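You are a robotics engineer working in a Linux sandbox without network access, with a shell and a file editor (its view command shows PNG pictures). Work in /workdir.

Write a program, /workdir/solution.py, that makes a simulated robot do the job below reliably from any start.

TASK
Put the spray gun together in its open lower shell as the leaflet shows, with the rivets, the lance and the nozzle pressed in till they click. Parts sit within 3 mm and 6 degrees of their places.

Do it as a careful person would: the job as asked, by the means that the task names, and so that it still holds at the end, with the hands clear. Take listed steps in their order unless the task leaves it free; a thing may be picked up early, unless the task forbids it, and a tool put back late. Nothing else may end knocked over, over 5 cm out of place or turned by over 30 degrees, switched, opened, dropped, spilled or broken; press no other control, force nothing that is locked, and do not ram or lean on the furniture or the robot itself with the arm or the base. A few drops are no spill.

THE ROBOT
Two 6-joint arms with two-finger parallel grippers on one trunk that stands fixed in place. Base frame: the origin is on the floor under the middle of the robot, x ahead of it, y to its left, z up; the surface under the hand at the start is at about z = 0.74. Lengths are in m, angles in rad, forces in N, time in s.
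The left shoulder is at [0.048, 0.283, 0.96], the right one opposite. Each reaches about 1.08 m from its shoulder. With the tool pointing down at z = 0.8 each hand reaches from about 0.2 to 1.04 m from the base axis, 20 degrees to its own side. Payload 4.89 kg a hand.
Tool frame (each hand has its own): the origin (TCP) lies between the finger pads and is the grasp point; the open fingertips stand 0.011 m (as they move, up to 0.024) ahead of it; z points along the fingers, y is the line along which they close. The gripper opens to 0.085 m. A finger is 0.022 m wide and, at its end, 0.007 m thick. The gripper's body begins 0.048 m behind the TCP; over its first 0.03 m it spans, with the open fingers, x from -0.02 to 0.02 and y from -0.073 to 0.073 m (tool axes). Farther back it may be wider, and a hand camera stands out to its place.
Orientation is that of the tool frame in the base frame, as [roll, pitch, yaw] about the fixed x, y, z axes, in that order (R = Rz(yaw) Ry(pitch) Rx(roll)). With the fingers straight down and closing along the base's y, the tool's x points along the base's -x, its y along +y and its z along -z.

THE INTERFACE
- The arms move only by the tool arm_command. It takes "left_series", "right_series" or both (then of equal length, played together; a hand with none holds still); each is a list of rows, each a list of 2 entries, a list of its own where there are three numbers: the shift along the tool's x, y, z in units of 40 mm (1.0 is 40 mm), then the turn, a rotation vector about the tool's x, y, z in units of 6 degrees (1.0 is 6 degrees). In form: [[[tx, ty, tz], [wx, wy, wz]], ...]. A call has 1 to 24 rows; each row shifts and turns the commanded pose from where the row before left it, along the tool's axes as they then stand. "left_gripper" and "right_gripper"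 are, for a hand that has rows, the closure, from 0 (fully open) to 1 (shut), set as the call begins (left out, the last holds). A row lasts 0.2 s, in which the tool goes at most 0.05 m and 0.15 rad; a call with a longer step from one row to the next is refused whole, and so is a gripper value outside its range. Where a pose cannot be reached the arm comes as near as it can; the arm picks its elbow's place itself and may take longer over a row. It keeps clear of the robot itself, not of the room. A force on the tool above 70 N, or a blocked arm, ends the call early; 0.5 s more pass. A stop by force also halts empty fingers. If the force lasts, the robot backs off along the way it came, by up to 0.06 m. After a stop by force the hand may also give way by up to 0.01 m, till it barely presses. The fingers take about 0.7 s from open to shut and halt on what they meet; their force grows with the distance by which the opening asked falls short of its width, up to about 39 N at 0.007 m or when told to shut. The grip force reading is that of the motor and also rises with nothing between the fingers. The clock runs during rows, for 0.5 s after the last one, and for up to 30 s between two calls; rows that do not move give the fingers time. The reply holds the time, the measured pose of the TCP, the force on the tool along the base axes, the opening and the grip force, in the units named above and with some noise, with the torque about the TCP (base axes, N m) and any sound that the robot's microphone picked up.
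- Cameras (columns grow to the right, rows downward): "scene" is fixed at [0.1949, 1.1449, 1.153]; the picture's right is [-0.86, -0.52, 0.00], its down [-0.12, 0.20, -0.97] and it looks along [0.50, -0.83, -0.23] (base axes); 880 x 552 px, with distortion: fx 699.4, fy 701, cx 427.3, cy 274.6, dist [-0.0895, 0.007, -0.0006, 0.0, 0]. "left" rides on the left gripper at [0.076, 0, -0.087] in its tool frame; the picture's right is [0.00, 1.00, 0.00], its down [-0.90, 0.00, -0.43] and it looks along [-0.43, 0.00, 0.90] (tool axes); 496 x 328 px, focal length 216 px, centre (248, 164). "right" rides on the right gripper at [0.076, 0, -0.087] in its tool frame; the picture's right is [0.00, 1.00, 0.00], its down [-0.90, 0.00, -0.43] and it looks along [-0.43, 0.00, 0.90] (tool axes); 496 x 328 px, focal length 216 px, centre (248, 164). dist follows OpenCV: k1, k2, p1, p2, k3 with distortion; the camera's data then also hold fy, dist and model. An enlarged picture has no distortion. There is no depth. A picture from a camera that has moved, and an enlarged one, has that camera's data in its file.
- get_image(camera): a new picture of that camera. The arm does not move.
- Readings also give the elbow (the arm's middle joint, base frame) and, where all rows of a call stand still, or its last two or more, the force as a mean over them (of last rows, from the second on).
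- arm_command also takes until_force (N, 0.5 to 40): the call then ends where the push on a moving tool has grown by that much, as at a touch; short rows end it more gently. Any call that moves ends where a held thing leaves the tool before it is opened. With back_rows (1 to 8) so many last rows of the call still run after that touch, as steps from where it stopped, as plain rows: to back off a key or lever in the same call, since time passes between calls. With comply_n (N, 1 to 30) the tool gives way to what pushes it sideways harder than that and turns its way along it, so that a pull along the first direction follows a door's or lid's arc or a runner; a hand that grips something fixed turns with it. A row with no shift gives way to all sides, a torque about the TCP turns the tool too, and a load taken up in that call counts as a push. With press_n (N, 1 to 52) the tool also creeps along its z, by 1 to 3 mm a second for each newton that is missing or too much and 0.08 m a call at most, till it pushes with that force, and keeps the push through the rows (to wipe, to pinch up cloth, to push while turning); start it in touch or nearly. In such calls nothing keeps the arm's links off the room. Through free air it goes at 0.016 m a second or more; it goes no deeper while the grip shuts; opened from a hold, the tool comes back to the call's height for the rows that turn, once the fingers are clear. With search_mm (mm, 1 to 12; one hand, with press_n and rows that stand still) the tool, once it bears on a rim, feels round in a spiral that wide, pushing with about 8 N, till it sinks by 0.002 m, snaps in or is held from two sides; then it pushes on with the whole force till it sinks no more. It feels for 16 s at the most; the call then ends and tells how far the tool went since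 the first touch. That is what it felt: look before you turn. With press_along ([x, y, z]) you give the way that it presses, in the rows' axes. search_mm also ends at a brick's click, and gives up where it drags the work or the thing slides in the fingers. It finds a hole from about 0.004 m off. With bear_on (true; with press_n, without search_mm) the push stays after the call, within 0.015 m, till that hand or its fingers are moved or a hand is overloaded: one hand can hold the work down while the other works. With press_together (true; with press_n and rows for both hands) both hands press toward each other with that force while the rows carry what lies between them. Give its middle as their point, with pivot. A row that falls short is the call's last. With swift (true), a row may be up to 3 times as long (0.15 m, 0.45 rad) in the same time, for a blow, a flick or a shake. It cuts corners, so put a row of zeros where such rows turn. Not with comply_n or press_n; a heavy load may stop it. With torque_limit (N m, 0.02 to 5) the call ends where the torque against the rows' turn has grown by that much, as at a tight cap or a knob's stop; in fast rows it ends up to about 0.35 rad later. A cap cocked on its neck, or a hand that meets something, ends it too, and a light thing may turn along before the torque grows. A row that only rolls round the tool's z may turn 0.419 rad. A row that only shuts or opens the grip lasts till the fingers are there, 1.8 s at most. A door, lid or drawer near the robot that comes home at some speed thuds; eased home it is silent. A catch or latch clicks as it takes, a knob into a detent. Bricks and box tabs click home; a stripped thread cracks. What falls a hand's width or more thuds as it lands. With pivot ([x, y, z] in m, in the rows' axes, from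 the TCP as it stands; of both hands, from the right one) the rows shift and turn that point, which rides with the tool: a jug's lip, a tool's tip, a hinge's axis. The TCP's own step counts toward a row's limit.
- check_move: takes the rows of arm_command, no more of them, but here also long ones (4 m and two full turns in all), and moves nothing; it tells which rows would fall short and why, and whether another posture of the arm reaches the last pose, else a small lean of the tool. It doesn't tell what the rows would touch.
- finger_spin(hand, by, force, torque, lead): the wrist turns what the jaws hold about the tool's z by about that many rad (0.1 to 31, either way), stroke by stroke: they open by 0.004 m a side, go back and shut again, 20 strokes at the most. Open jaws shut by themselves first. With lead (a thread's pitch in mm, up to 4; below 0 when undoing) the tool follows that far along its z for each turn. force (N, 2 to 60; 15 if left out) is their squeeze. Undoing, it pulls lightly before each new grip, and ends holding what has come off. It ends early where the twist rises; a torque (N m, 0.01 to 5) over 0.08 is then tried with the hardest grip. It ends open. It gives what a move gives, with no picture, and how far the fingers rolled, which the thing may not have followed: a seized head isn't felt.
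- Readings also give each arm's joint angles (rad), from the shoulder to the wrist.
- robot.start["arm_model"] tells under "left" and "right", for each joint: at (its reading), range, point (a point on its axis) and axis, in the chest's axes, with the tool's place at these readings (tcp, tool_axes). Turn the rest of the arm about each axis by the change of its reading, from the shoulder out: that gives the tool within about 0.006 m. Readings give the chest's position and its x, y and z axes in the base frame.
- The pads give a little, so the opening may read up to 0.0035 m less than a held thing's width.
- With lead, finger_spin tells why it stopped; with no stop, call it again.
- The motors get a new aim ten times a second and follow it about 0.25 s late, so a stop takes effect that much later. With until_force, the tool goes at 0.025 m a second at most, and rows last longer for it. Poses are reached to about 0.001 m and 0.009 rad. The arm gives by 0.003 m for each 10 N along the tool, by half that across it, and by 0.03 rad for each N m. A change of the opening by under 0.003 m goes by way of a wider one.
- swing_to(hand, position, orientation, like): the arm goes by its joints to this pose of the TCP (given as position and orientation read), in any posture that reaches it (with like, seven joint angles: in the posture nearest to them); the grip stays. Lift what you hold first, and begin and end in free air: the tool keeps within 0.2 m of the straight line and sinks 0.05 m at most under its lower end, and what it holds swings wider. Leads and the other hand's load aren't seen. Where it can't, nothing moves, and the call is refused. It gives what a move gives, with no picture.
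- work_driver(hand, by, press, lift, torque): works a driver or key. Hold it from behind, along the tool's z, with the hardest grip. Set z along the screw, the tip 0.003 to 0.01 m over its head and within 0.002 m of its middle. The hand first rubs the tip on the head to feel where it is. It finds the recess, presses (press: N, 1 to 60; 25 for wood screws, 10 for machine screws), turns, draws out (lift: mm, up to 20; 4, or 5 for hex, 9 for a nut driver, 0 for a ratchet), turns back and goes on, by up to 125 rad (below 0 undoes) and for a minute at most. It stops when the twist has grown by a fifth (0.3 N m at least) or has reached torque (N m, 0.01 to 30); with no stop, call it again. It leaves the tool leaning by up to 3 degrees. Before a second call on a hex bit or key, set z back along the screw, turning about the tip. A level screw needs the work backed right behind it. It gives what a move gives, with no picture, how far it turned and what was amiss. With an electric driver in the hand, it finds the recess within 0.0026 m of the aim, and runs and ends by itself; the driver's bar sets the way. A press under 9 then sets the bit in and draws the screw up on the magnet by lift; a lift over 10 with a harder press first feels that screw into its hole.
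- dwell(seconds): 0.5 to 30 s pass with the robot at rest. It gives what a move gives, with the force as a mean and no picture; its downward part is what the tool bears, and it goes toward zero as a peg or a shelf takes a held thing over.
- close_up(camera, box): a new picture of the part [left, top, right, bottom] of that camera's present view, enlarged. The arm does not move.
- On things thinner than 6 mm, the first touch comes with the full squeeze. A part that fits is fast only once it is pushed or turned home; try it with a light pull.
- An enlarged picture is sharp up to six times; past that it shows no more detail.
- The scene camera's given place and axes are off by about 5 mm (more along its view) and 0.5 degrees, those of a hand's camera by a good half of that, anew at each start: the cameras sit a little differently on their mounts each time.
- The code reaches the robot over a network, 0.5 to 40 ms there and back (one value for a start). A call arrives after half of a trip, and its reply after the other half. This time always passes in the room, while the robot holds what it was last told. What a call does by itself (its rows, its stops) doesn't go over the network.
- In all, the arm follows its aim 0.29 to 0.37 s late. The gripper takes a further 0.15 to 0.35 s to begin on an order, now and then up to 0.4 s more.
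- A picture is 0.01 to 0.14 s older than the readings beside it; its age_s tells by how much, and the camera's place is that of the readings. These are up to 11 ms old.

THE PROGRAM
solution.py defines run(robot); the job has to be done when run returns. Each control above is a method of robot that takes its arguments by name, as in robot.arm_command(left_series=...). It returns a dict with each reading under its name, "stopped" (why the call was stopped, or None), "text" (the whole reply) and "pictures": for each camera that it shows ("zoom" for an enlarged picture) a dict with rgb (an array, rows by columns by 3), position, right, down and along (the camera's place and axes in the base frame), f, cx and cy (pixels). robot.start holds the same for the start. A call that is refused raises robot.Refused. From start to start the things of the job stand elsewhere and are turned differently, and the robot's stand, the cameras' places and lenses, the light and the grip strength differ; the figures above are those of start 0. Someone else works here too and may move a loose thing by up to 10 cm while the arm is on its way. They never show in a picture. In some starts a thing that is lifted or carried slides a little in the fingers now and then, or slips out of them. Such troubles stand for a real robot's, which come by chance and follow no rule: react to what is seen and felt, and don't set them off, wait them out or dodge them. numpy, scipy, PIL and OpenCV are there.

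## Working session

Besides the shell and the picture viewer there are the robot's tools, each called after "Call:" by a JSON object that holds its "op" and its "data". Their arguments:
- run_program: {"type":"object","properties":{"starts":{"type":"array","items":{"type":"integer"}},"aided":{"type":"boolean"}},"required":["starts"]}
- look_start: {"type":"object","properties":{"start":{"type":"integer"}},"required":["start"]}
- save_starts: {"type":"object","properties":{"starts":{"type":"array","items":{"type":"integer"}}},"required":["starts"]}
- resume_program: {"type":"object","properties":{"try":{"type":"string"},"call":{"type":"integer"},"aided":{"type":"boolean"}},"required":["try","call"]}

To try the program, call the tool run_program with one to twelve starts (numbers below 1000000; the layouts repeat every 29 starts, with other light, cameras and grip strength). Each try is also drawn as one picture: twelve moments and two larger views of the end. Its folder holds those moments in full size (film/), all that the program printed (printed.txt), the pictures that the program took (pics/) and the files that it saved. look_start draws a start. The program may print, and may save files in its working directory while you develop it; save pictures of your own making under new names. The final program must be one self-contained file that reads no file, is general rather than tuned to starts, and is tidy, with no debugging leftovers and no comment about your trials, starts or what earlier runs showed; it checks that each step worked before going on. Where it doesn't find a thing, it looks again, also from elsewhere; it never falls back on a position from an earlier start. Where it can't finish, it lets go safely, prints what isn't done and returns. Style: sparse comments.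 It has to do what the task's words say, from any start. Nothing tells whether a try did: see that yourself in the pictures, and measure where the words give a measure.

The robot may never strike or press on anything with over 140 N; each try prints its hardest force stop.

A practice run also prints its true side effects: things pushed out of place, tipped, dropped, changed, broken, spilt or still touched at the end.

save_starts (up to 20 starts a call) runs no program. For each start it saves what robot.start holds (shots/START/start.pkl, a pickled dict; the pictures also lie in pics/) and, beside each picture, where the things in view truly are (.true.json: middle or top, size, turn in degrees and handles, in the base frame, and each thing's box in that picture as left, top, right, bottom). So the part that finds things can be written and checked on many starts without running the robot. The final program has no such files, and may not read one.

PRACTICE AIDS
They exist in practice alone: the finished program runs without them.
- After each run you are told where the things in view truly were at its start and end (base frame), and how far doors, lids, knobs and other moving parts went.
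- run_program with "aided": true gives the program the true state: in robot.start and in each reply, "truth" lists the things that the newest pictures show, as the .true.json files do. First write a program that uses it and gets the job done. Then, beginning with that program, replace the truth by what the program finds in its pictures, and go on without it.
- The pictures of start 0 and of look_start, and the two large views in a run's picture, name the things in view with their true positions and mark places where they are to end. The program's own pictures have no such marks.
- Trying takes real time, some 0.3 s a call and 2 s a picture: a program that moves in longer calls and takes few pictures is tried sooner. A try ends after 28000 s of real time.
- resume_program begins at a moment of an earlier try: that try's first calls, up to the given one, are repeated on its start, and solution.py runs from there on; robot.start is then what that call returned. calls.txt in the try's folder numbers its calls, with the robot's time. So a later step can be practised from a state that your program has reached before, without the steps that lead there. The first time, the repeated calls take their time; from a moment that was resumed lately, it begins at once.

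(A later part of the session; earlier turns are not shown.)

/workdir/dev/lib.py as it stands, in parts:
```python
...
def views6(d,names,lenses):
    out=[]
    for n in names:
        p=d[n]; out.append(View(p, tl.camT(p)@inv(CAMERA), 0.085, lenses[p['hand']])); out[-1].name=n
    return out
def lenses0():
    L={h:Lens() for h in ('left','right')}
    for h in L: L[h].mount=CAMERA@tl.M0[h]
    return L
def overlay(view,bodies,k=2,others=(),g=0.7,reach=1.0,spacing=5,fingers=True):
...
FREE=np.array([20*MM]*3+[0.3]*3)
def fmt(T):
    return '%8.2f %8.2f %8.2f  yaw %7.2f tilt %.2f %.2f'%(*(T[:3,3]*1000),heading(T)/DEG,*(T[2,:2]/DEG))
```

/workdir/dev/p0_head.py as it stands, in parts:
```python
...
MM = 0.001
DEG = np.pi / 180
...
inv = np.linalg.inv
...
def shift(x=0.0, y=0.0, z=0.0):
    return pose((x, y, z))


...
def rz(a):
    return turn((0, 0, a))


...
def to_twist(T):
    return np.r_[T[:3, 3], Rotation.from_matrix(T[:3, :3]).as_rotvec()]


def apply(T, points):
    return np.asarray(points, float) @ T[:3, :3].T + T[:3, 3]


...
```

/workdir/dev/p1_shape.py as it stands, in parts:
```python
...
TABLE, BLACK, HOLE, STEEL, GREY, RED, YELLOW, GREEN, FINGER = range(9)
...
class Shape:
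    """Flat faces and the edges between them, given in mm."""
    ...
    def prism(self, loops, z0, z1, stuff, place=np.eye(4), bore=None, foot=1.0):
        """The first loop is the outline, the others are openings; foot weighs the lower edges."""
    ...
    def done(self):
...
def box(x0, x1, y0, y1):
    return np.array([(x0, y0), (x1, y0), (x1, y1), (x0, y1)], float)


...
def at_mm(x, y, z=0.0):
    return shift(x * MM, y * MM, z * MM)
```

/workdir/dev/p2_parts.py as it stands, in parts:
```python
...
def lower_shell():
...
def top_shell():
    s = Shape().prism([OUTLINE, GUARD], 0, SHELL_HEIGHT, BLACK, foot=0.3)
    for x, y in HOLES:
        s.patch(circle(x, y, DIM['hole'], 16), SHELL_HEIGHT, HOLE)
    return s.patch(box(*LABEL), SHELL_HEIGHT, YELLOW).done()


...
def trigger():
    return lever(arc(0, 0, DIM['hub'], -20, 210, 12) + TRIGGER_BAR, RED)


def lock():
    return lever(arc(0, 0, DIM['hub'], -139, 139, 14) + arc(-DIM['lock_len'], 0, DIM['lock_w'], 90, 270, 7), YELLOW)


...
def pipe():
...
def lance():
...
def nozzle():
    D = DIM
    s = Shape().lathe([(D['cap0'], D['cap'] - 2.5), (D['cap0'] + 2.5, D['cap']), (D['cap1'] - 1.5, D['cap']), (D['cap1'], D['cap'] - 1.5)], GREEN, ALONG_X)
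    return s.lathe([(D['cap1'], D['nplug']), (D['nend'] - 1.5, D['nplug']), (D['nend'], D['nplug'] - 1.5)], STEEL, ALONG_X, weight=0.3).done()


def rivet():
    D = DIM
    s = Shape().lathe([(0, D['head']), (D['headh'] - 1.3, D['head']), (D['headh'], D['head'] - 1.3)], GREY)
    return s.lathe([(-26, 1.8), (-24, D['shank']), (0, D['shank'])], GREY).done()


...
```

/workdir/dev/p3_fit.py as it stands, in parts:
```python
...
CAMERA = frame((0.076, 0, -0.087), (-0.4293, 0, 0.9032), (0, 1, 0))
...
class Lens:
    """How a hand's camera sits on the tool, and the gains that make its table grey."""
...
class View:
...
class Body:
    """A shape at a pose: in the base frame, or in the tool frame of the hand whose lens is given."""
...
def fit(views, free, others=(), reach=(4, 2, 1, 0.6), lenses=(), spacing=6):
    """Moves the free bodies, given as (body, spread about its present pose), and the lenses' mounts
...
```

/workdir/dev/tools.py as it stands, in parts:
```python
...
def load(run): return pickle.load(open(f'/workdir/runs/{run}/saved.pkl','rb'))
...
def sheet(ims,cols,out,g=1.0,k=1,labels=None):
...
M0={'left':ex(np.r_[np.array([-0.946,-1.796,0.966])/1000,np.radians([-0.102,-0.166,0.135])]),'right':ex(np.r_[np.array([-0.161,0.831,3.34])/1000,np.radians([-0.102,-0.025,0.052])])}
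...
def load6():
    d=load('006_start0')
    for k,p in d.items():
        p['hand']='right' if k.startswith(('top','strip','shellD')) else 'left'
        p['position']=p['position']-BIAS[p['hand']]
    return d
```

```bash
cd /workdir; cat runs/010_start0/log.txt | cut -c1-260; python3 - <<'E'
import sys; sys.path.insert(0,'dev')
import tools as tl, pickle
d=pickle.load(open('runs/010_start0/views.pkl','rb'))
V=d['views'][-8:]
tl.sheet([v['rgb'] for v in V],3,'s1.png',g=.8,labels=[v['n'] for v in V])
print(d['texts'][-12][1])
E
```

```text
   ease 0.7199999993902435
#1 t2.9 r n11 {} p[816.2, -297.4, 896.7] F[0.0, -0.3, -0.1] M[0.01, 0.0, -0.01] w85.1 g0 
   ease 0.7199835576894198
#6 t5.8 r n10 {} p[774.1, -272.9, 903.6] F[-0.9, -0.9, -0.9] M[-0.01, -0.02, -0.01] w85.1 g0 
   ease 0.7199999994038835
#11 t8.8 r n11 {} p[814.1, -242.8, 897.4] F[0.6, 0.5, 0.4] M[-0.02, 0.0, 0.01] w85.1 g0 
   cal [np.float64(0.9711429649188984)] [788.11 -272.37 740.05 yaw -90.61 tilt 0.00 -0.01] [-0.58, 0.42, 3.35, -0.2, 0.08, -0.11]
#16 t11.4 r n7 {} p[606.2, -232.5, 1025.3] F[0.5, 0.1, 0.2] M[-0.01, -0.02, -0.01] w85.1 g0 
   ease -1.0
#17 t14.4 l n15 {} p[855.6, -12.7, 906.0] F[0.2, 0.3, -0.1] M[0.0, -0.03, -0.01] w85.4 g0 
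   ease 0.7199759963303272
#22 t17.3 l n10 {} p[835.3, 19.6, 910.3] F[-0.8, 0.0, 0.7] M[-0.02, 0.01, 0.0] w85.4 g0 
   ease -1.0
#27 t20.5 l n11 {} p[879.9, 31.8, 903.1] F[-0.5, -0.4, -0.2] M[0.01, -0.02, -0.01] w85.4 g0 
   cal [np.float64(0.8574782941080108)] [847.56 13.23 740.64 yaw -89.69 tilt 0.00 -0.01] [-1.86, -1.62, -0.1, -0.2, 0.16, -0.26]
   ease 0.7199999973422024
#32 t24.9 l n16 {'left_gripper': 0.65} p[865.0, 338.3, 869.8] F[-0.6, 0.2, -0.6] M[0.0, 0.0, -0.02] w29.8 g0 
   pipe [np.float64(0.6581875993640701)] [890.07 287.76 751.00 yaw -64.41 tilt -0.00 0.00]
#37 t27.0 l n6 {} p[866.6, 339.4, 785.6] F[0.3, -0.1, 0.2] M[-0.01, 0.0, -0.02] w29.8 g0 
#38 t28.5 l n4 {} p[866.0, 337.0, 786.5] F[-0.2, -0.5, 0.1] M[0.01, 0.02, 0.0] w29.8 g0 
#39 t30.0 l n4 {} p[866.9, 337.6, 787.5] F[0.4, 0.1, -0.3] M[0.02, 0.03, 0.01] w29.8 g0 
#40 t31.5 l n4 {} p[866.3, 337.1, 786.7] F[0.1, -0.1, -0.2] M[0.01, -0.02, 0.03] w29.8 g0 
#41 t32.9 l n4 {} p[866.3, 337.1, 786.6] F[-0.7, -0.2, 0.4] M[0.02, -0.02, 0.01] w29.8 g0 
#42 t34.4 l n4 {} p[866.3, 337.1, 786.6] F[0.2, 0.4, 0.7] M[0.01, -0.03, -0.03] w29.8 g0 
#43 t35.9 l n4 {} p[866.3, 337.1, 786.6] F[-0.3, 0.5, -0.4] M[0.0, -0.03, -0.02] w29.8 g0 
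#44 t38.6 l n10 {} p[866.3, 337.1, 786.7] F[0.1, 0.0, 0.1] M[0.03, 0.0, 0.03] w29.8 g0 
#45 t40.1 l n4 {'until_force': 8} p[866.5, 337.0, 768.4] F[0.0, -0.5, 1.0] M[-0.01, 0.02, -0.01] w29.8 g0 
#46 t42.8 l n10 {} p[866.5, 337.0, 768.4] F[0.1, -0.1, 0.6] M[0.02, 0.03, 0.0] w29.8 g0 
#48 t45.5 l n7 {'left_gripper': 1.0} p[866.4, 337.0, 768.4] F[0.6, -0.3, 0.9] M[0.04, 0.04, -0.08] w10.0 g39 
#49 t48.2 l n10 {} p[866.4, 337.1, 768.4] F[-0.4, 0.3, 0.0] M[-0.17, 0.01, -0.05] w10.0 g38 
#51 t50.1 l n6 {} p[866.4, 336.8, 786.7] F[0.7, -0.8, -1.4] M[0.09, -0.02, -0.03] w9.4 g39 
#52 t53.8 l n15 {} p[866.3, 336.9, 786.7] F[0.1, -0.2, -1.9] M[0.03, 0.01, 0.03] w9.4 g38 
#54 t55.3 l n4 {} p[865.8, 336.6, 817.0] F[-0.7, 0.3, -2.1] M[0.01, 0.01, 0.03] w9.4 g40 
#55 t60.8 l n24 {} p[865.9, 336.7, 817.0] F[0.0, 0.0, -2.0] M[-0.03, 0.04, 0.0] w9.4 g38 
#57 t66.3 l n24 {} p[865.9, 336.7, 817.1] F[0.2, 0.5, -0.6] M[-0.11, 0.1, -0.03] w9.4 g38 
   held [np.float64(0.3172804532577904)] [-0.01, -1.28, -0.21, 0.72, 0.11, -0.73] [888.37 286.81 799.49 yaw -65.14 tilt -0.11 0.60]
#58 t69.8 l n15 {'until_force': 4} p[866.0, 337.8, 768.5] F[0.2, -0.2, 0.2] M[-0.06, -0.07, 0.06] w10.0 g39 {'stopped': "stopped in row 15 (left hand): the force on the tool changed by as much as was asked; the commanded pose now lies on the row's line, as far
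#59 t72.3 l n7 {'left_gripper': 0.65} p[866.5, 337.0, 768.4] F[-0.6, 0.2, 0.4] M[0.01, -0.04, -0.01] w29.9 g0 
#60 t73.6 l n3 {} p[867.0, 338.3, 868.2] F[-1.8, -0.3, -0.1] M[-0.01, -0.02, 0.02] w29.9 g0 
#61 t76.1 l n9 {} p[549.5, 349.9, 998.1] F[0.4, -0.1, -0.6] M[-0.01, -0.01, 0.0] w29.9 g0 
   ease 0.7199627612542701
#62 t79.4 r n13 {'right_gripper': 0.23} p[833.4, -56.8, 866.3] F[0.3, 0.4, -0.4] M[0.03, 0.01, 0.01] w65.4 g0 
#64 t81.1 r n5 {} p[831.7, -56.7, 799.6] F[0.3, -0.5, 1.0] M[-0.03, -0.02, 0.04] w65.4 g0 
#65 t82.6 r n4 {} p[832.5, -56.5, 797.5] F[0.3, -0.9, -0.3] M[0.0, -0.04, -0.04] w65.4 g0 
#66 t84.0 r n4 {} p[833.3, -55.9, 796.3] F[-0.9, -0.1, 0.2] M[0.04, 0.02, 0.03] w65.4 g0 
#67 t85.5 r n4 {} p[832.6, -55.0, 797.5] F[-0.2, -0.3, -0.1] M[-0.02, -0.02, -0.03] w65.4 g0 
#68 t87.0 r n4 {} p[833.1, -56.7, 797.2] F[-0.2, 0.0, 0.1] M[0.01, 0.0, 0.01] w65.4 g0 
#69 t88.5 r n4 {} p[832.6, -56.1, 796.3] F[0.3, -0.4, -0.3] M[0.02, 0.03, 0.02] w65.4 g0 
#70 t90.0 r n4 {} p[833.5, -55.6, 797.3] F[0.4, 0.3, 0.0] M[0.02, 0.02, -0.02] w65.4 g0 
#71 t92.1 r n7 {'until_force': 8} p[831.9, -54.6, 766.7] F[-0.3, 0.1, -0.5] M[0.01, 0.01, -0.01] w65.4 g0 
#73 t94.8 r n7 {'right_gripper': 1.0} p[831.9, -54.7, 766.7] F[0.9, -0.3, 0.9] M[-0.15, 0.12, 0.04] w45.6 g38 
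#74 t97.5 r n10 {} p[831.9, -54.7, 766.7] F[0.2, 0.6, -0.2] M[0.08, -0.03, -0.02] w45.6 g38 
#75 t99.2 r n5 {'until_force': 15} p[831.7, -55.0, 774.8] F[-0.2, -0.4, -0.5] M[-0.04, 0.0, 0.01] w45.6 g38 
#76 t101.8 r n10 {} p[831.7, -55.0, 774.9] F[0.9, -0.2, 0.1] M[-0.07, 0.02, 0.04] w45.6 g39 
#78 t105.2 r n13 {'until_force': 15} p[767.2, -55.3, 776.1] F[0.2, -0.1, 0.1] M[-0.04, 0.02, 0.02] w45.6 g38 
#79 t107.2 r n6 {'until_force': 4} p[766.1, -54.9, 766.9] F[0.7, 0.0, 0.0] M[0.12, -0.05, -0.01] w45.6 g39 {'stopped': "stopped in row 6 (right hand): the force on the tool changed by as much as was asked; the commanded pose now lies on the row's line, as far 
#80 t109.8 r n7 {'right_gripper': 0.23} p[766.0, -54.8, 766.9] F[0.2, 0.3, -0.2] M[0.02, 0.0, 0.0] w65.7 g0 
#81 t111.3 r n4 {} p[766.5, -53.7, 917.6] F[0.5, -0.6, 1.2] M[0.0, -0.01, 0.0] w65.7 g0 
t: 87.0
left_position: [0.5496, 0.3498, 0.9986]
left_orientation: [-3.14, 0.003, 3.14]
left_ft_force: [-0.1, 0.8, -0.5]
left_mean force: [0.19, 0.17, -0.15]
left_moment: [-0.02, 0.0, 0.04]
left_grip_width: 0.0299
left_gripper_force: 0.0
left_joint angles: [-0.133, 0.026, 0.0, 1.923, 1.951, 1.569, -0.134]
left_elbow: [0.0739, 0.418, 1.3845]
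right_position: [0.8331, -0.0567, 0.7972]
right_orientation: [3.14, 0.172, -2.92]
right_ft_force: [-0.2, 0.0, 0.1]
right_mean force: [0.15, 0.2, 0.1]
right_moment: [0.01, 0.0, 0.01]
right_grip_width: 0.0654
right_gripper_force: 0.1
right_joint angles: [0.284, 0.984, 0.0, 1.056, 2.211, 1.58, 0.061]
right_elbow: [0.3974, -0.3169, 1.1931]
right joints allow a turn about the tool's z of: [2.967, -2.967]
chest position: [-0.0, 0.0001, 0.96]
chest axes: [[1.0, 0.0, 0.0], [0.0, 1.0, 0.0], [0.0, 0.0, 1.0]]
```

View /workdir/pics/s1.png

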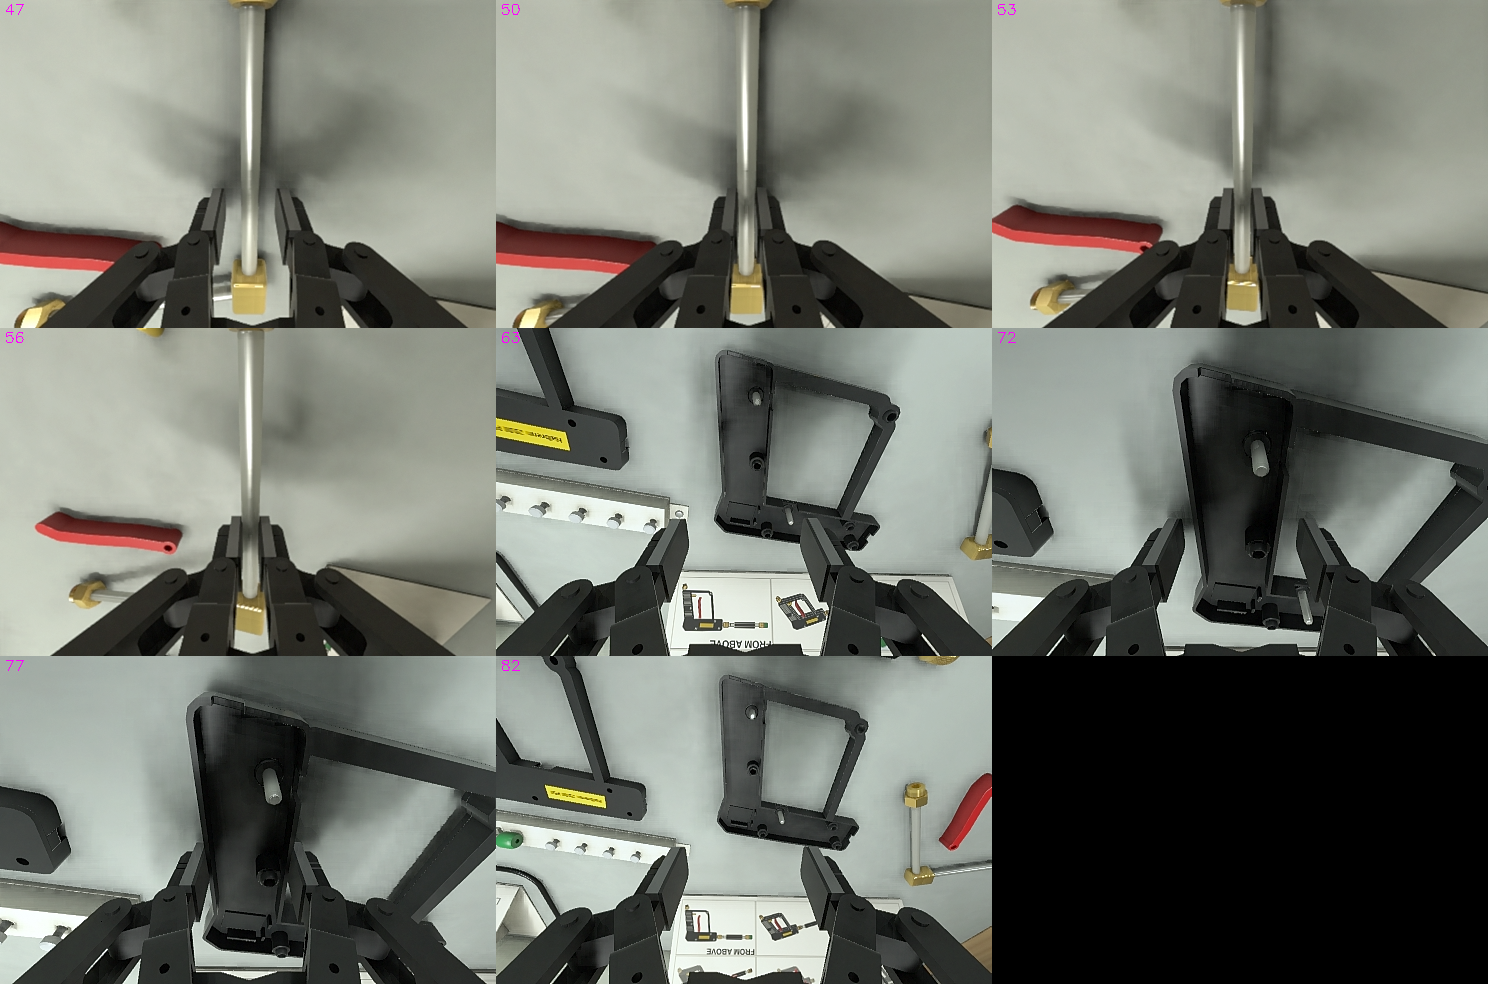

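```bash
cd /workdir; cat dev/e5.py; cut -c1-170 runs/008_start0/printed.txt | head -90; python3 - <<'E'
import pickle
d=pickle.load(open('/workdir/runs/010_start0/views.pkl','rb'))
for n,t in d['texts']:
    if n in (58,): print(t[:700])
E
```

```text
np.set_printoptions(precision=2, suppress=True, linewidth=200)
def run(robot):
    b = Bot(robot)
    Z = [[0,0,0],[0,0,0]]
    h = 'left'
    goal = np.array([0.82, 0.15, 0.86])
    b.move(h, goal, DOWN); b.cmd(h, [Z])
    p0, R0 = b.pose(h)
    def show(tag):
        p, R = b.pose(h)
        print(tag, R0.T @ (p - p0) * 1000, np.degrees(Rot.from_matrix(R0.T @ R).as_rotvec()), [round(x,3) for x in b.last['left_joint angles']], b.last['t'])
    show('0')
    for ax in range(3):
        c = 0
        for st in [0.4] * 8 + [-0.4] * 8 + [3, -3, 3, -3]:
            d = [0, 0, 0]; d[ax] = st / 40; c += st
            b.cmd(h, [[d, [0, 0, 0]]]); show(f'ax{ax} cmd {c:.1f}')
    for i in range(3):
        b.cmd(h, [[[0,0,-1],[0,0,0]]]); b.cmd(h, [[[0,0,1],[0,0,0]]]); show('updown')
    for i in range(3):
        b.cmd(h, [[[1,0,0],[0,0,0]]]); b.cmd(h, [[[-1,0,0],[0,0,0]]]); show('backforth')
move left [0.82 0.15 0.86] err mm [-0.6 -1.3 -1.2] deg [ 0.09  0.23 -0.09] t 2.3 pics []
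0 [0. 0. 0.] [0. 0. 0.] [0.176, 0.874, 0.0, 1.038, 1.913, 1.571, 0.175] 3.2
ax0 cmd 0.4 [0.  0.  0.1] [0. 0. 0.] [0.176, 0.874, 0.0, 1.038, 1.913, 1.571, 0.175] 4.1
ax0 cmd 0.8 [ 0.4  0.7 -0.1] [-0.   -0.   -0.13] [0.175, 0.871, 0.0, 1.044, 1.915, 1.571, 0.175] 5.0
ax0 cmd 1.2 [1.  1.2 0.6] [0. 0. 0.] [0.175, 0.871, 0.0, 1.045, 1.916, 1.571, 0.173] 5.8
ax0 cmd 1.6 [1.  1.1 0.5] [0. 0. 0.] [0.175, 0.871, 0.0, 1.045, 1.916, 1.571, 0.173] 6.7
ax0 cmd 2.0 [1.8 0.9 0.4] [-0.   -0.   -0.13] [0.175, 0.869, 0.0, 1.049, 1.918, 1.571, 0.175] 7.6
ax0 cmd 2.4 [2.4 1.4 0.4] [-0.   -0.   -0.13] [0.175, 0.867, 0.0, 1.054, 1.92, 1.571, 0.173] 8.5
ax0 cmd 2.8 [ 2.3  1.5 -0.6] [-0.   -0.   -0.13] [0.175, 0.866, 0.0, 1.052, 1.918, 1.571, 0.173] 9.4
ax0 cmd 3.2 [ 2.3  1.5 -0.6] [-0.   -0.   -0.13] [0.175, 0.866, 0.0, 1.052, 1.918, 1.571, 0.173] 10.2
ax0 cmd 2.8 [ 2.3  1.5 -0.6] [-0.   -0.   -0.13] [0.175, 0.866, 0.0, 1.052, 1.918, 1.571, 0.173] 11.1
ax0 cmd 2.4 [1.5 2.1 0.4] [-0.   -0.   -0.13] [0.173, 0.869, 0.0, 1.049, 1.918, 1.571, 0.173] 12.0
ax0 cmd 2.0 [1.6 2.1 0.3] [-0.   -0.   -0.13] [0.173, 0.869, 0.0, 1.051, 1.918, 1.571, 0.173] 12.9
ax0 cmd 1.6 [1.6 2.1 0.3] [-0.   -0.   -0.13] [0.173, 0.869, 0.0, 1.051, 1.918, 1.571, 0.173] 13.8
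ax0 cmd 1.2 [0.8 2.5 0.1] [-0.   -0.   -0.13] [0.173, 0.871, 0.0, 1.047, 1.916, 1.571, 0.171] 14.7
ax0 cmd 0.8 [0.3 1.6 0.3] [0. 0. 0.] [0.175, 0.873, 0.0, 1.044, 1.915, 1.571, 0.173] 15.5
ax0 cmd 0.4 [0.3 1.7 0.2] [-0.   -0.   -0.13] [0.173, 0.873, 0.0, 1.044, 1.915, 1.571, 0.173] 16.4
ax0 cmd 0.0 [-0.6  2.2  0.3] [0. 0. 0.] [0.173, 0.874, 0.0, 1.04, 1.913, 1.571, 0.171] 17.3
ax0 cmd 3.0 [ 2.6  1.6 -0.9] [0. 0. 0.] [0.175, 0.866, 0.0, 1.052, 1.918, 1.571, 0.173] 18.2
ax0 cmd 0.0 [-0.5  1.   0.3] [0. 0. 0.] [0.175, 0.874, 0.0, 1.038, 1.913, 1.571, 0.173] 19.1
ax0 cmd 3.0 [2.1 1.  0.2] [0. 0. 0.] [0.175, 0.867, 0.0, 1.051, 1.92, 1.571, 0.175] 19.9
ax0 cmd 0.0 [0.  1.3 0.4] [-0.   -0.   -0.13] [0.175, 0.873, 0.0, 1.04, 1.913, 1.571, 0.173] 20.8
ax1 cmd 0.4 [-0.7  1.8  0.4] [-0.   -0.   -0.13] [0.173, 0.874, 0.0, 1.037, 1.913, 1.571, 0.173] 21.7
ax1 cmd 0.8 [-0.8  1.8  0.3] [-0.   -0.   -0.13] [0.173, 0.874, 0.0, 1.038, 1.913, 1.571, 0.173] 22.6
ax1 cmd 1.2 [-0.8  1.8  0.3] [-0.   -0.   -0.13] [0.173, 0.874, 0.0, 1.037, 1.913, 1.571, 0.173] 23.5
ax1 cmd 1.6 [-0.5  2.7  0.1] [-0.   -0.   -0.13] [0.173, 0.873, 0.0, 1.042, 1.915, 1.571, 0.171] 24.4
ax1 cmd 2.0 [-0.5  2.7  0.2] [-0.   -0.   -0.13] [0.173, 0.873, 0.0, 1.042, 1.915, 1.571, 0.171] 25.2
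ax1 cmd 2.4 [-0.5  2.7  0.2] [-0.   -0.   -0.13] [0.173, 0.873, 0.0, 1.042, 1.915, 1.571, 0.171] 26.1
ax1 cmd 2.8 [-0.69  3.9   0.3 ] [-0.   -0.   -0.13] [0.171, 0.873, 0.0, 1.042, 1.915, 1.571, 0.169] 27.0
ax1 cmd 3.2 [-0.69  3.8   0.3 ] [0. 0. 0.] [0.171, 0.873, 0.0, 1.042, 1.915, 1.571, 0.169] 27.9
ax1 cmd 2.8 [-0.69  3.8   0.3 ] [-0.   -0.   -0.13] [0.171, 0.873, 0.0, 1.042, 1.915, 1.571, 0.169] 28.8
ax1 cmd 2.4 [-0.7  2.9 -0.5] [0. 0. 0.] [0.173, 0.873, 0.0, 1.04, 1.913, 1.571, 0.171] 29.6
ax1 cmd 2.0 [-0.7  3.1 -0.2] [-0.   -0.   -0.13] [0.173, 0.873, 0.0, 1.04, 1.913, 1.571, 0.171] 30.5
ax1 cmd 1.6 [-1.   2.2 -0.3] [-0.   -0.   -0.13] [0.173, 0.874, 0.0, 1.037, 1.911, 1.571, 0.173] 31.4
ax1 cmd 1.2 [-1.   2.1 -0.3] [-0.   -0.   -0.13] [0.173, 0.874, 0.0, 1.037, 1.911, 1.571, 0.173] 32.3
ax1 cmd 0.8 [-1.   2.1 -0.4] [-0.   -0.   -0.13] [0.173, 0.874, 0.0, 1.037, 1.911, 1.571, 0.173] 33.2
ax1 cmd 0.4 [-1.   2.1 -0.4] [-0.   -0.   -0.13] [0.173, 0.874, 0.0, 1.037, 1.911, 1.571, 0.173] 34.0
ax1 cmd 0.0 [-1.   2.1 -0.3] [-0.   -0.   -0.13] [0.173, 0.874, 0.0, 1.037, 1.911, 1.571, 0.173] 34.9
ax1 cmd 3.0 [-0.89  4.3  -0.7 ] [0. 0. 0.] [0.171, 0.871, 0.0, 1.042, 1.913, 1.571, 0.169] 35.8
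ax1 cmd 0.0 [-0.4  1.6  0.6] [-0.   -0.   -0.13] [0.175, 0.874, 0.0, 1.04, 1.915, 1.571, 0.173] 36.7
ax1 cmd 3.0 [-0.19  4.9   0.5 ] [0. 0. 0.] [0.169, 0.871, 0.0, 1.047, 1.918, 1.571, 0.169] 37.6
ax1 cmd 0.0 [-0.3  1.5  0.3] [-0.   -0.   -0.13] [0.175, 0.873, 0.0, 1.04, 1.915, 1.571, 0.173] 38.5
ax2 cmd 0.4 [-0.3  1.4  0.3] [-0.   -0.   -0.13] [0.175, 0.873, 0.0, 1.04, 1.915, 1.571, 0.173] 39.4
ax2 cmd 0.8 [-0.3  1.4  0.3] [-0.   -0.   -0.13] [0.175, 0.873, 0.0, 1.04, 1.915, 1.571, 0.173] 40.2
ax2 cmd 1.2 [-0.1  1.4  1.1] [-0.   -0.   -0.13] [0.175, 0.874, 0.0, 1.042, 1.916, 1.571, 0.173] 41.1
ax2 cmd 1.6 [-0.1  1.4  1.1] [-0.   -0.   -0.13] [0.175, 0.874, 0.0, 1.042, 1.916, 1.571, 0.173] 42.0
ax2 cmd 2.0 [-0.1  1.4  1. ] [0. 0. 0.] [0.175, 0.874, 0.0, 1.042, 1.916, 1.571, 0.173] 42.9
ax2 cmd 2.4 [-0.1  1.4  1. ] [-0.   -0.   -0.13] [0.175, 0.874, 0.0, 1.042, 1.916, 1.571, 0.173] 43.8
ax2 cmd 2.8 [-0.3  1.2  2.2] [-0.   -0.   -0.13] [0.175, 0.876, 0.0, 1.042, 1.918, 1.571, 0.173] 44.6
ax2 cmd 3.2 [-0.2  1.3  3.4] [-0.   -0.   -0.13] [0.175, 0.876, 0.0, 1.044, 1.92, 1.571, 0.173] 45.5
ax2 cmd 2.8 [-0.2  1.3  3.4] [-0.   -0.   -0.13] [0.175, 0.876, 0.0, 1.044, 1.92, 1.571, 0.173] 46.4
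ax2 cmd 2.4 [-1.3  2.2  2.2] [-0.   -0.   -0.13] [0.173, 0.876, 0.0, 1.038, 1.916, 1.571, 0.173] 47.3
ax2 cmd 2.0 [-0.8  1.7  1.2] [-0.   -0.   -0.13] [0.173, 0.876, 0.0, 1.038, 1.915, 1.571, 0.173] 48.2
ax2 cmd 1.6 [-0.3  1.2  1.1] [-0.   -0.   -0.13] [0.175, 0.874, 0.0, 1.042, 1.916, 1.571, 0.173] 49.0
ax2 cmd 1.2 [-0.3  1.2  1.1] [-0.   -0.   -0.13] [0.175, 0.874, 0.0, 1.042, 1.916, 1.571, 0.173] 49.9
ax2 cmd 0.8 [-0.2  1.4  0.2] [0. 0. 0.] [0.175, 0.873, 0.0, 1.04, 1.915, 1.571, 0.173] 50.8
ax2 cmd 0.4 [-0.2  1.5  0.3] [-0.   -0.   -0.13] [0.175, 0.873, 0.0, 1.04, 1.915, 1.571, 0.173] 51.7
ax2 cmd 0.0 [-0.2  1.4  0.3] [0. 0. 0.] [0.175, 0.873, 0.0, 1.04, 1.915, 1.571, 0.173] 52.6
ax2 cmd 3.0 [-0.6  0.6  3. ] [0. 0. 0.] [0.175, 0.878, 0.0, 1.04, 1.918, 1.571, 0.175] 53.5
ax2 cmd 0.0 [-0.6  0.8 -0.2] [0. 0. 0.] [0.175, 0.874, 0.0, 1.038, 1.913, 1.571, 0.175] 54.3
ax2 cmd 3.0 [-0.4  0.7  2.8] [-0.   -0.   -0.13] [0.175, 0.876, 0.0, 1.04, 1.916, 1.571, 0.175] 55.2
ax2 cmd 0.0 [-1.2  1.2 -0.7] [-0.   -0.   -0.13] [0.175, 0.874, 0.0, 1.035, 1.909, 1.571, 0.173] 56.1
updown [-1.9  0.1 -0.4] [-0.   -0.   -0.13] [0.175, 0.878, 0.0, 1.03, 1.908, 1.571, 0.175] 57.9
updown [-1.1 -0.2 -1.1] [-0.   -0.   -0.13] [0.176, 0.874, 0.0, 1.033, 1.908, 1.571, 0.175] 59.6
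updown [0.  1.4 0.4] [-0.   -0.   -0.13] [0.175, 0.873, 0.0, 1.04, 1.913, 1.571, 0.173] 61.4
backforth [-0.7  0.7 -0.5] [ 0.    0.11 -0.  ] [0.175, 0.876, 0.0, 1.033, 1.908, 1.571, 0.175] 63.2
backforth [0.  2.4 0.9] [ 0.    0.11 -0.  ] [0.173, 0.874, 0.0, 1.04, 1.913, 1.571, 0.173] 64.9
backforth [-0.7  1.   0.4] [ 0.    0.11 -0.13] [0.175, 0.876, 0.0, 1.035, 1.909, 1.571, 0.175] 66.7
t: 69.8
left_position: [0.866, 0.3378, 0.7685]
left_orientation: [3.137, -0.007, 2.016]
left_ft_force: [0.2, -0.2, 0.2]
left_moment: [-0.06, -0.07, 0.06]
left_grip_width: 0.01
left_gripper_force: 38.6
left_joint angles: [-0.061, 0.983, 0.0, 1.08, 2.065, 1.58, -1.187]
left_elbow: [0.4117, 0.4358, 1.1953]
right_position: [0.6068, -0.232, 1.025]
right_orientation: [-3.14, 0.0, -3.138]
right_ft_force: [0.3, 0.0, 0.4]
right_moment: [-0.01, -0.03, 0.01]
right_grip_width: 0.0851
right_gripper_force: 0.0
right_joint angles: [0.098, 0.204, 0.0, 1.649, 1.854, 1.573, 0.094]
right_elbow: [0.1438, -0.4039, 1.3746]
left joints allow a turn about the tool's z of: [1.745, -4.189]
chest position: [-0.0, 0.00
```

```bash
cd /workdir; cat >> dev/lib.py <<'E'
def loadrun(run,mounts=True):
    import glob
    d=pickle.load(open(glob.glob(f'/workdir/runs/{run}*/views.pkl')[0],'rb')); L={h:Lens() for h in('left','right')}; V={}
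    for p in d['views']:
        if mounts: L[p['hand']].mount=p['mount']; L[p['hand']].gains=p['gains']
        v=View(p,p['tool'],p['opening'],L[p['hand']]); v.n=p['n']; v.hand=p['hand']; V[p['n']]=v
    return V,L,d
def tw(T): return np.round(to_twist(T)*np.repeat([1000,1/DEG],3),2).tolist()
LEVEL=np.array([20*MM,20*MM,3*MM,0.001,0.001,0.3])
E
cat > /tmp/a.py <<'E'
exec(open('/workdir/dev/lib.py').read())
V,L,d=loadrun('010',False); P=pickle.load(open('dev/poses0.pkl','rb'))
for h,shape,T,ns in (('right',top_shell(),P['tp'],range(1,17)),('left',lower_shell(),P['sh'],range(17,32))):
    b=Body(shape,T.copy()); vs=[V[n] for n in ns if n in V]
    for reach in [(8,4,2,1,.6),(.6,)*3,(.6,)*3,(1,1,.6)]:
        a=fit(vs,[(b,LEVEL)],reach=reach,lenses=[L[h]]); print(h,a,fmt(b.T),tw(inv(CAMERA)@L[h].mount))
    for k in range(3):
        c=Body(shape,b.T.copy()); a=fit(vs[4*k:4*k+4],[(c,FREE)],reach=(1,.6,.6)); print('  station',a,tw(inv(b.T)@c.T))
    L[h].mount=CAMERA@tl.M0[h]
    for k in range(3):
        c=Body(shape,T.copy()); a=fit(vs[4*k:4*k+4],[(c,FREE)],reach=(2,1,.6,.6)); print('  M0 station',a,fmt(c.T))
E
python3 /tmp/a.py
```

```text
right [np.float64(0.9703553586577434)]   788.11  -272.37   740.05  yaw  -90.61 tilt 0.00 -0.01 [-0.57, 0.42, 3.35, -0.2, 0.08, -0.11]
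right [np.float64(0.9711293518256437)]   788.11  -272.37   740.05  yaw  -90.62 tilt 0.01 -0.01 [-0.56, 0.44, 3.35, -0.2, 0.08, -0.11]
right [np.float64(0.9711293518256437)]   788.11  -272.37   740.05  yaw  -90.62 tilt 0.01 -0.02 [-0.55, 0.46, 3.36, -0.19, 0.08, -0.12]
right [np.float64(0.9706852672259401)]   788.11  -272.37   740.04  yaw  -90.61 tilt 0.01 -0.02 [-0.54, 0.47, 3.37, -0.19, 0.07, -0.12]
  station [np.float64(0.950976430976431)] [0.05, -0.04, 0.03, 0.11, -0.02, 0.01]
  station [np.float64(0.9766716397667164)] [-0.07, 0.04, -0.01, -0.03, -0.04, -0.01]
  station [np.float64(0.9768160741885626)] [0.03, -0.01, 0.03, 0.01, 0.04, -0.01]
  M0 station [np.float64(0.950976430976431)]   788.15  -272.25   740.19  yaw  -90.81 tilt -0.02 0.01
  M0 station [np.float64(0.9766716397667164)]   788.05  -272.10   740.13  yaw  -90.81 tilt -0.00 -0.14
  M0 station [np.float64(0.9772797527047915)]   787.92  -272.32   740.20  yaw  -90.82 tilt 0.05 -0.06
left [np.float64(0.8574550620116922)]   847.56    13.23   740.63  yaw  -89.69 tilt 0.00 -0.01 [-1.85, -1.63, -0.09, -0.2, 0.16, -0.26]
left [np.float64(0.8574782941080108)]   847.57    13.23   740.67  yaw  -89.70 tilt 0.00 -0.03 [-1.84, -1.57, -0.12, -0.19, 0.15, -0.26]
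left [np.float64(0.8575560770616166)]   847.57    13.23   740.67  yaw  -89.70 tilt 0.00 -0.04 [-1.81, -1.54, -0.11, -0.18, 0.15, -0.26]
left [np.float64(0.8608272771979673)]   847.57    13.23   740.66  yaw  -89.69 tilt 0.00 -0.05 [-1.78, -1.52, -0.08, -0.18, 0.14, -0.27]
  station [np.float64(0.8521245589814389)] [0.07, -0.05, 0.01, 0.01, 0.03, -0.01]
  station [np.float64(0.8194300900634874)] [-0.14, -0.04, 0.16, -0.21, 0.08, -0.01]
  station [np.float64(0.9008344653599847)] [0.08, -0.02, -0.02, -0.14, 0.33, 0.01]
  M0 station [np.float64(0.8521245589814389)]   847.45    13.17   739.52  yaw  -90.21 tilt -0.03 -0.16
  M0 station [np.float64(0.8201683153698509)]   847.81    13.38   739.74  yaw  -90.21 tilt -0.17 -0.31
  M0 station [np.float64(0.9018047739181061)]   847.45    13.14   739.52  yaw  -90.18 tilt -0.21 -0.20
```

```bash
cd /workdir; cat >> dev/lib.py <<'E'
import json,glob
def truth(s):
    out={}
    for f in sorted(glob.glob(f'/workdir/shots/{s}/pics/*.true.json')):
        d=json.load(open(f))
        for t in (d if isinstance(d,list) else d.get('things',d)):
            if t['name']=='push rivet': out.setdefault('rivets',set()).add(tuple(t['centre']))
            else: out[t['name']]=t
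    return out
PIPE_OFF=inv(shift(.789,.301,.751)@rz(130*DEG))@shift(.8886,.2882,.751)@rz(-64.93*DEG)
def poses(t):
    P=lambda n,z:shift(*t[n]['centre'][:2],z)@rz(t[n]['yaw']*DEG)
    o={}
    for k,n,z,off in (('lower','lower gun shell',.74,np.eye(4)),('top','top gun shell',.74,np.eye(4)),('pipe','gun valve pipe',.751,PIPE_OFF),('trigger','gun trigger',.74,at_mm(-4.8,49.2)),('lock','trigger lock',.74,at_mm(15.3,0)),('lance','short lance',.7515,rz(-105.7*DEG))):
        if n in t: o[k]=P(n,z)@off
    return o
E
cat > /tmp/a.py <<'E'
exec(open('/workdir/dev/lib.py').read())
S=dict(lower=lower_shell(),top=top_shell(),pipe=pipe(),trigger=trigger(),lock=lock(),lance=lance())
col=dict(lower=(90,90,90),top=(20,20,20),pipe=(200,150,50),trigger=(220,0,0),lock=(230,220,0),lance=(0,0,200))
ims=[]
for s in range(29):
    t=truth(s); P=poses(t); im=np.full((190,300,3),230,np.uint8)
    px=lambda p:np.int32(np.c_[(0.52-p[:,1])*300,(1.17-p[:,0])*300]*16)
    for k,T in P.items():
        for f in S[k].faces: cv2.fillPoly(im,[px(apply(T,l)) for l in f],col[k],cv2.LINE_8,4)
    lf=t.get('spray gun leaflet')
    if lf:
        if s<29: print(s,lf['centre'],lf['size'],lf['yaw'],t['lower gun shell']['centre'],t['lower gun shell']['yaw'])
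        a,b=lf['size'][0]*500,lf['size'][1]*500
        cv2.polylines(im,[px(apply(shift(*lf['centre'])@rz(lf['yaw']*DEG),np.c_[box(-a,a,-b,b),[0]*4]*MM))],True,(0,150,0),1,8,4)
    cv2.polylines(im,[px(box(.912,.948,-.36,-.09))],True,(200,0,200),1,8,4)
    ims.append(im)
tl.sheet(ims,5,'s1.png',labels=range(29))
E
python3 /tmp/a.py
```

```text
(no output)
```

View /workdir/pics/s1.png

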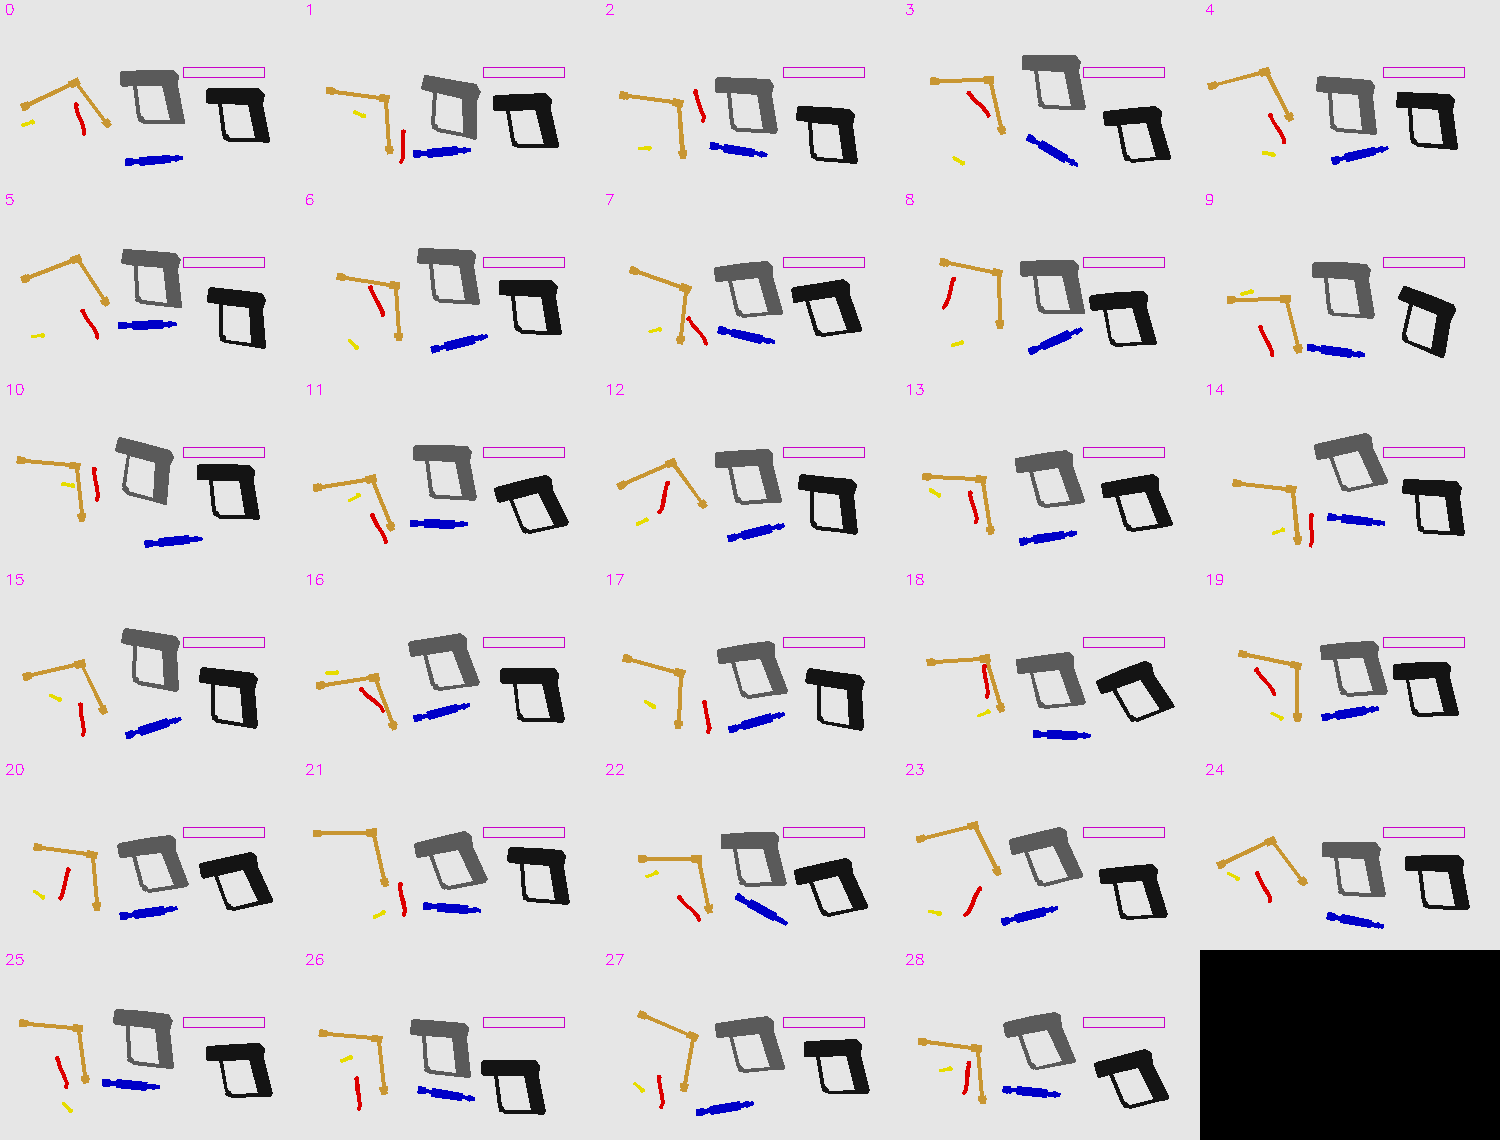

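```bash
cd /workdir; cat > /tmp/a.py <<'E'
exec(open('/workdir/dev/lib.py').read())
d=tl.load6(); L=lenses0()
V=views6(d,[k for k in d if k.startswith('strip')],L)
nz=Body(nozzle(),shift(.93,-.338,.773)@rz(-90*DEG))
rv=[Body(rivet(),shift(.93,-.137-.036*i,.770)) for i in range(5)]
rack=Body(Shape().prism([box(-125,125,-18,18)],0,22,TABLE).done(),shift(.93,-.235,.74)@rz(-90*DEG))
print(fit(V,[(nz,FREE)],others=[rack]),fmt(nz.T))
for r in rv: print(fit(V,[(r,np.array([3*MM]*3+[1e-3]*3))],others=[rack],reach=(2,1,.6)),fmt(r.T))
tl.sheet([overlay(v,[nz]+rv,k=1,others=[rack],g=1.3,spacing=8) for v in V],3,'s1.png')
E
python3 /tmp/a.py
```

```text
[np.float64(0.6160830090791178)]   930.00  -337.53   772.72  yaw  -90.52 tilt 1.21 1.98
[np.float64(0.8679245283018868)]   929.84  -136.76   769.80  yaw    0.00 tilt -0.00 -0.00
[np.float64(0.935064935064935)]   929.91  -172.84   769.72  yaw   -0.00 tilt -0.00 -0.00
[np.float64(0.8737864077669902)]   929.98  -209.01   769.71  yaw   -0.00 tilt -0.00 0.00
[np.float64(0.8)]   929.98  -245.13   769.83  yaw   -0.00 tilt -0.00 0.00
[np.float64(0.74)]   929.98  -281.11   769.94  yaw   -0.00 tilt -0.00 0.00
```

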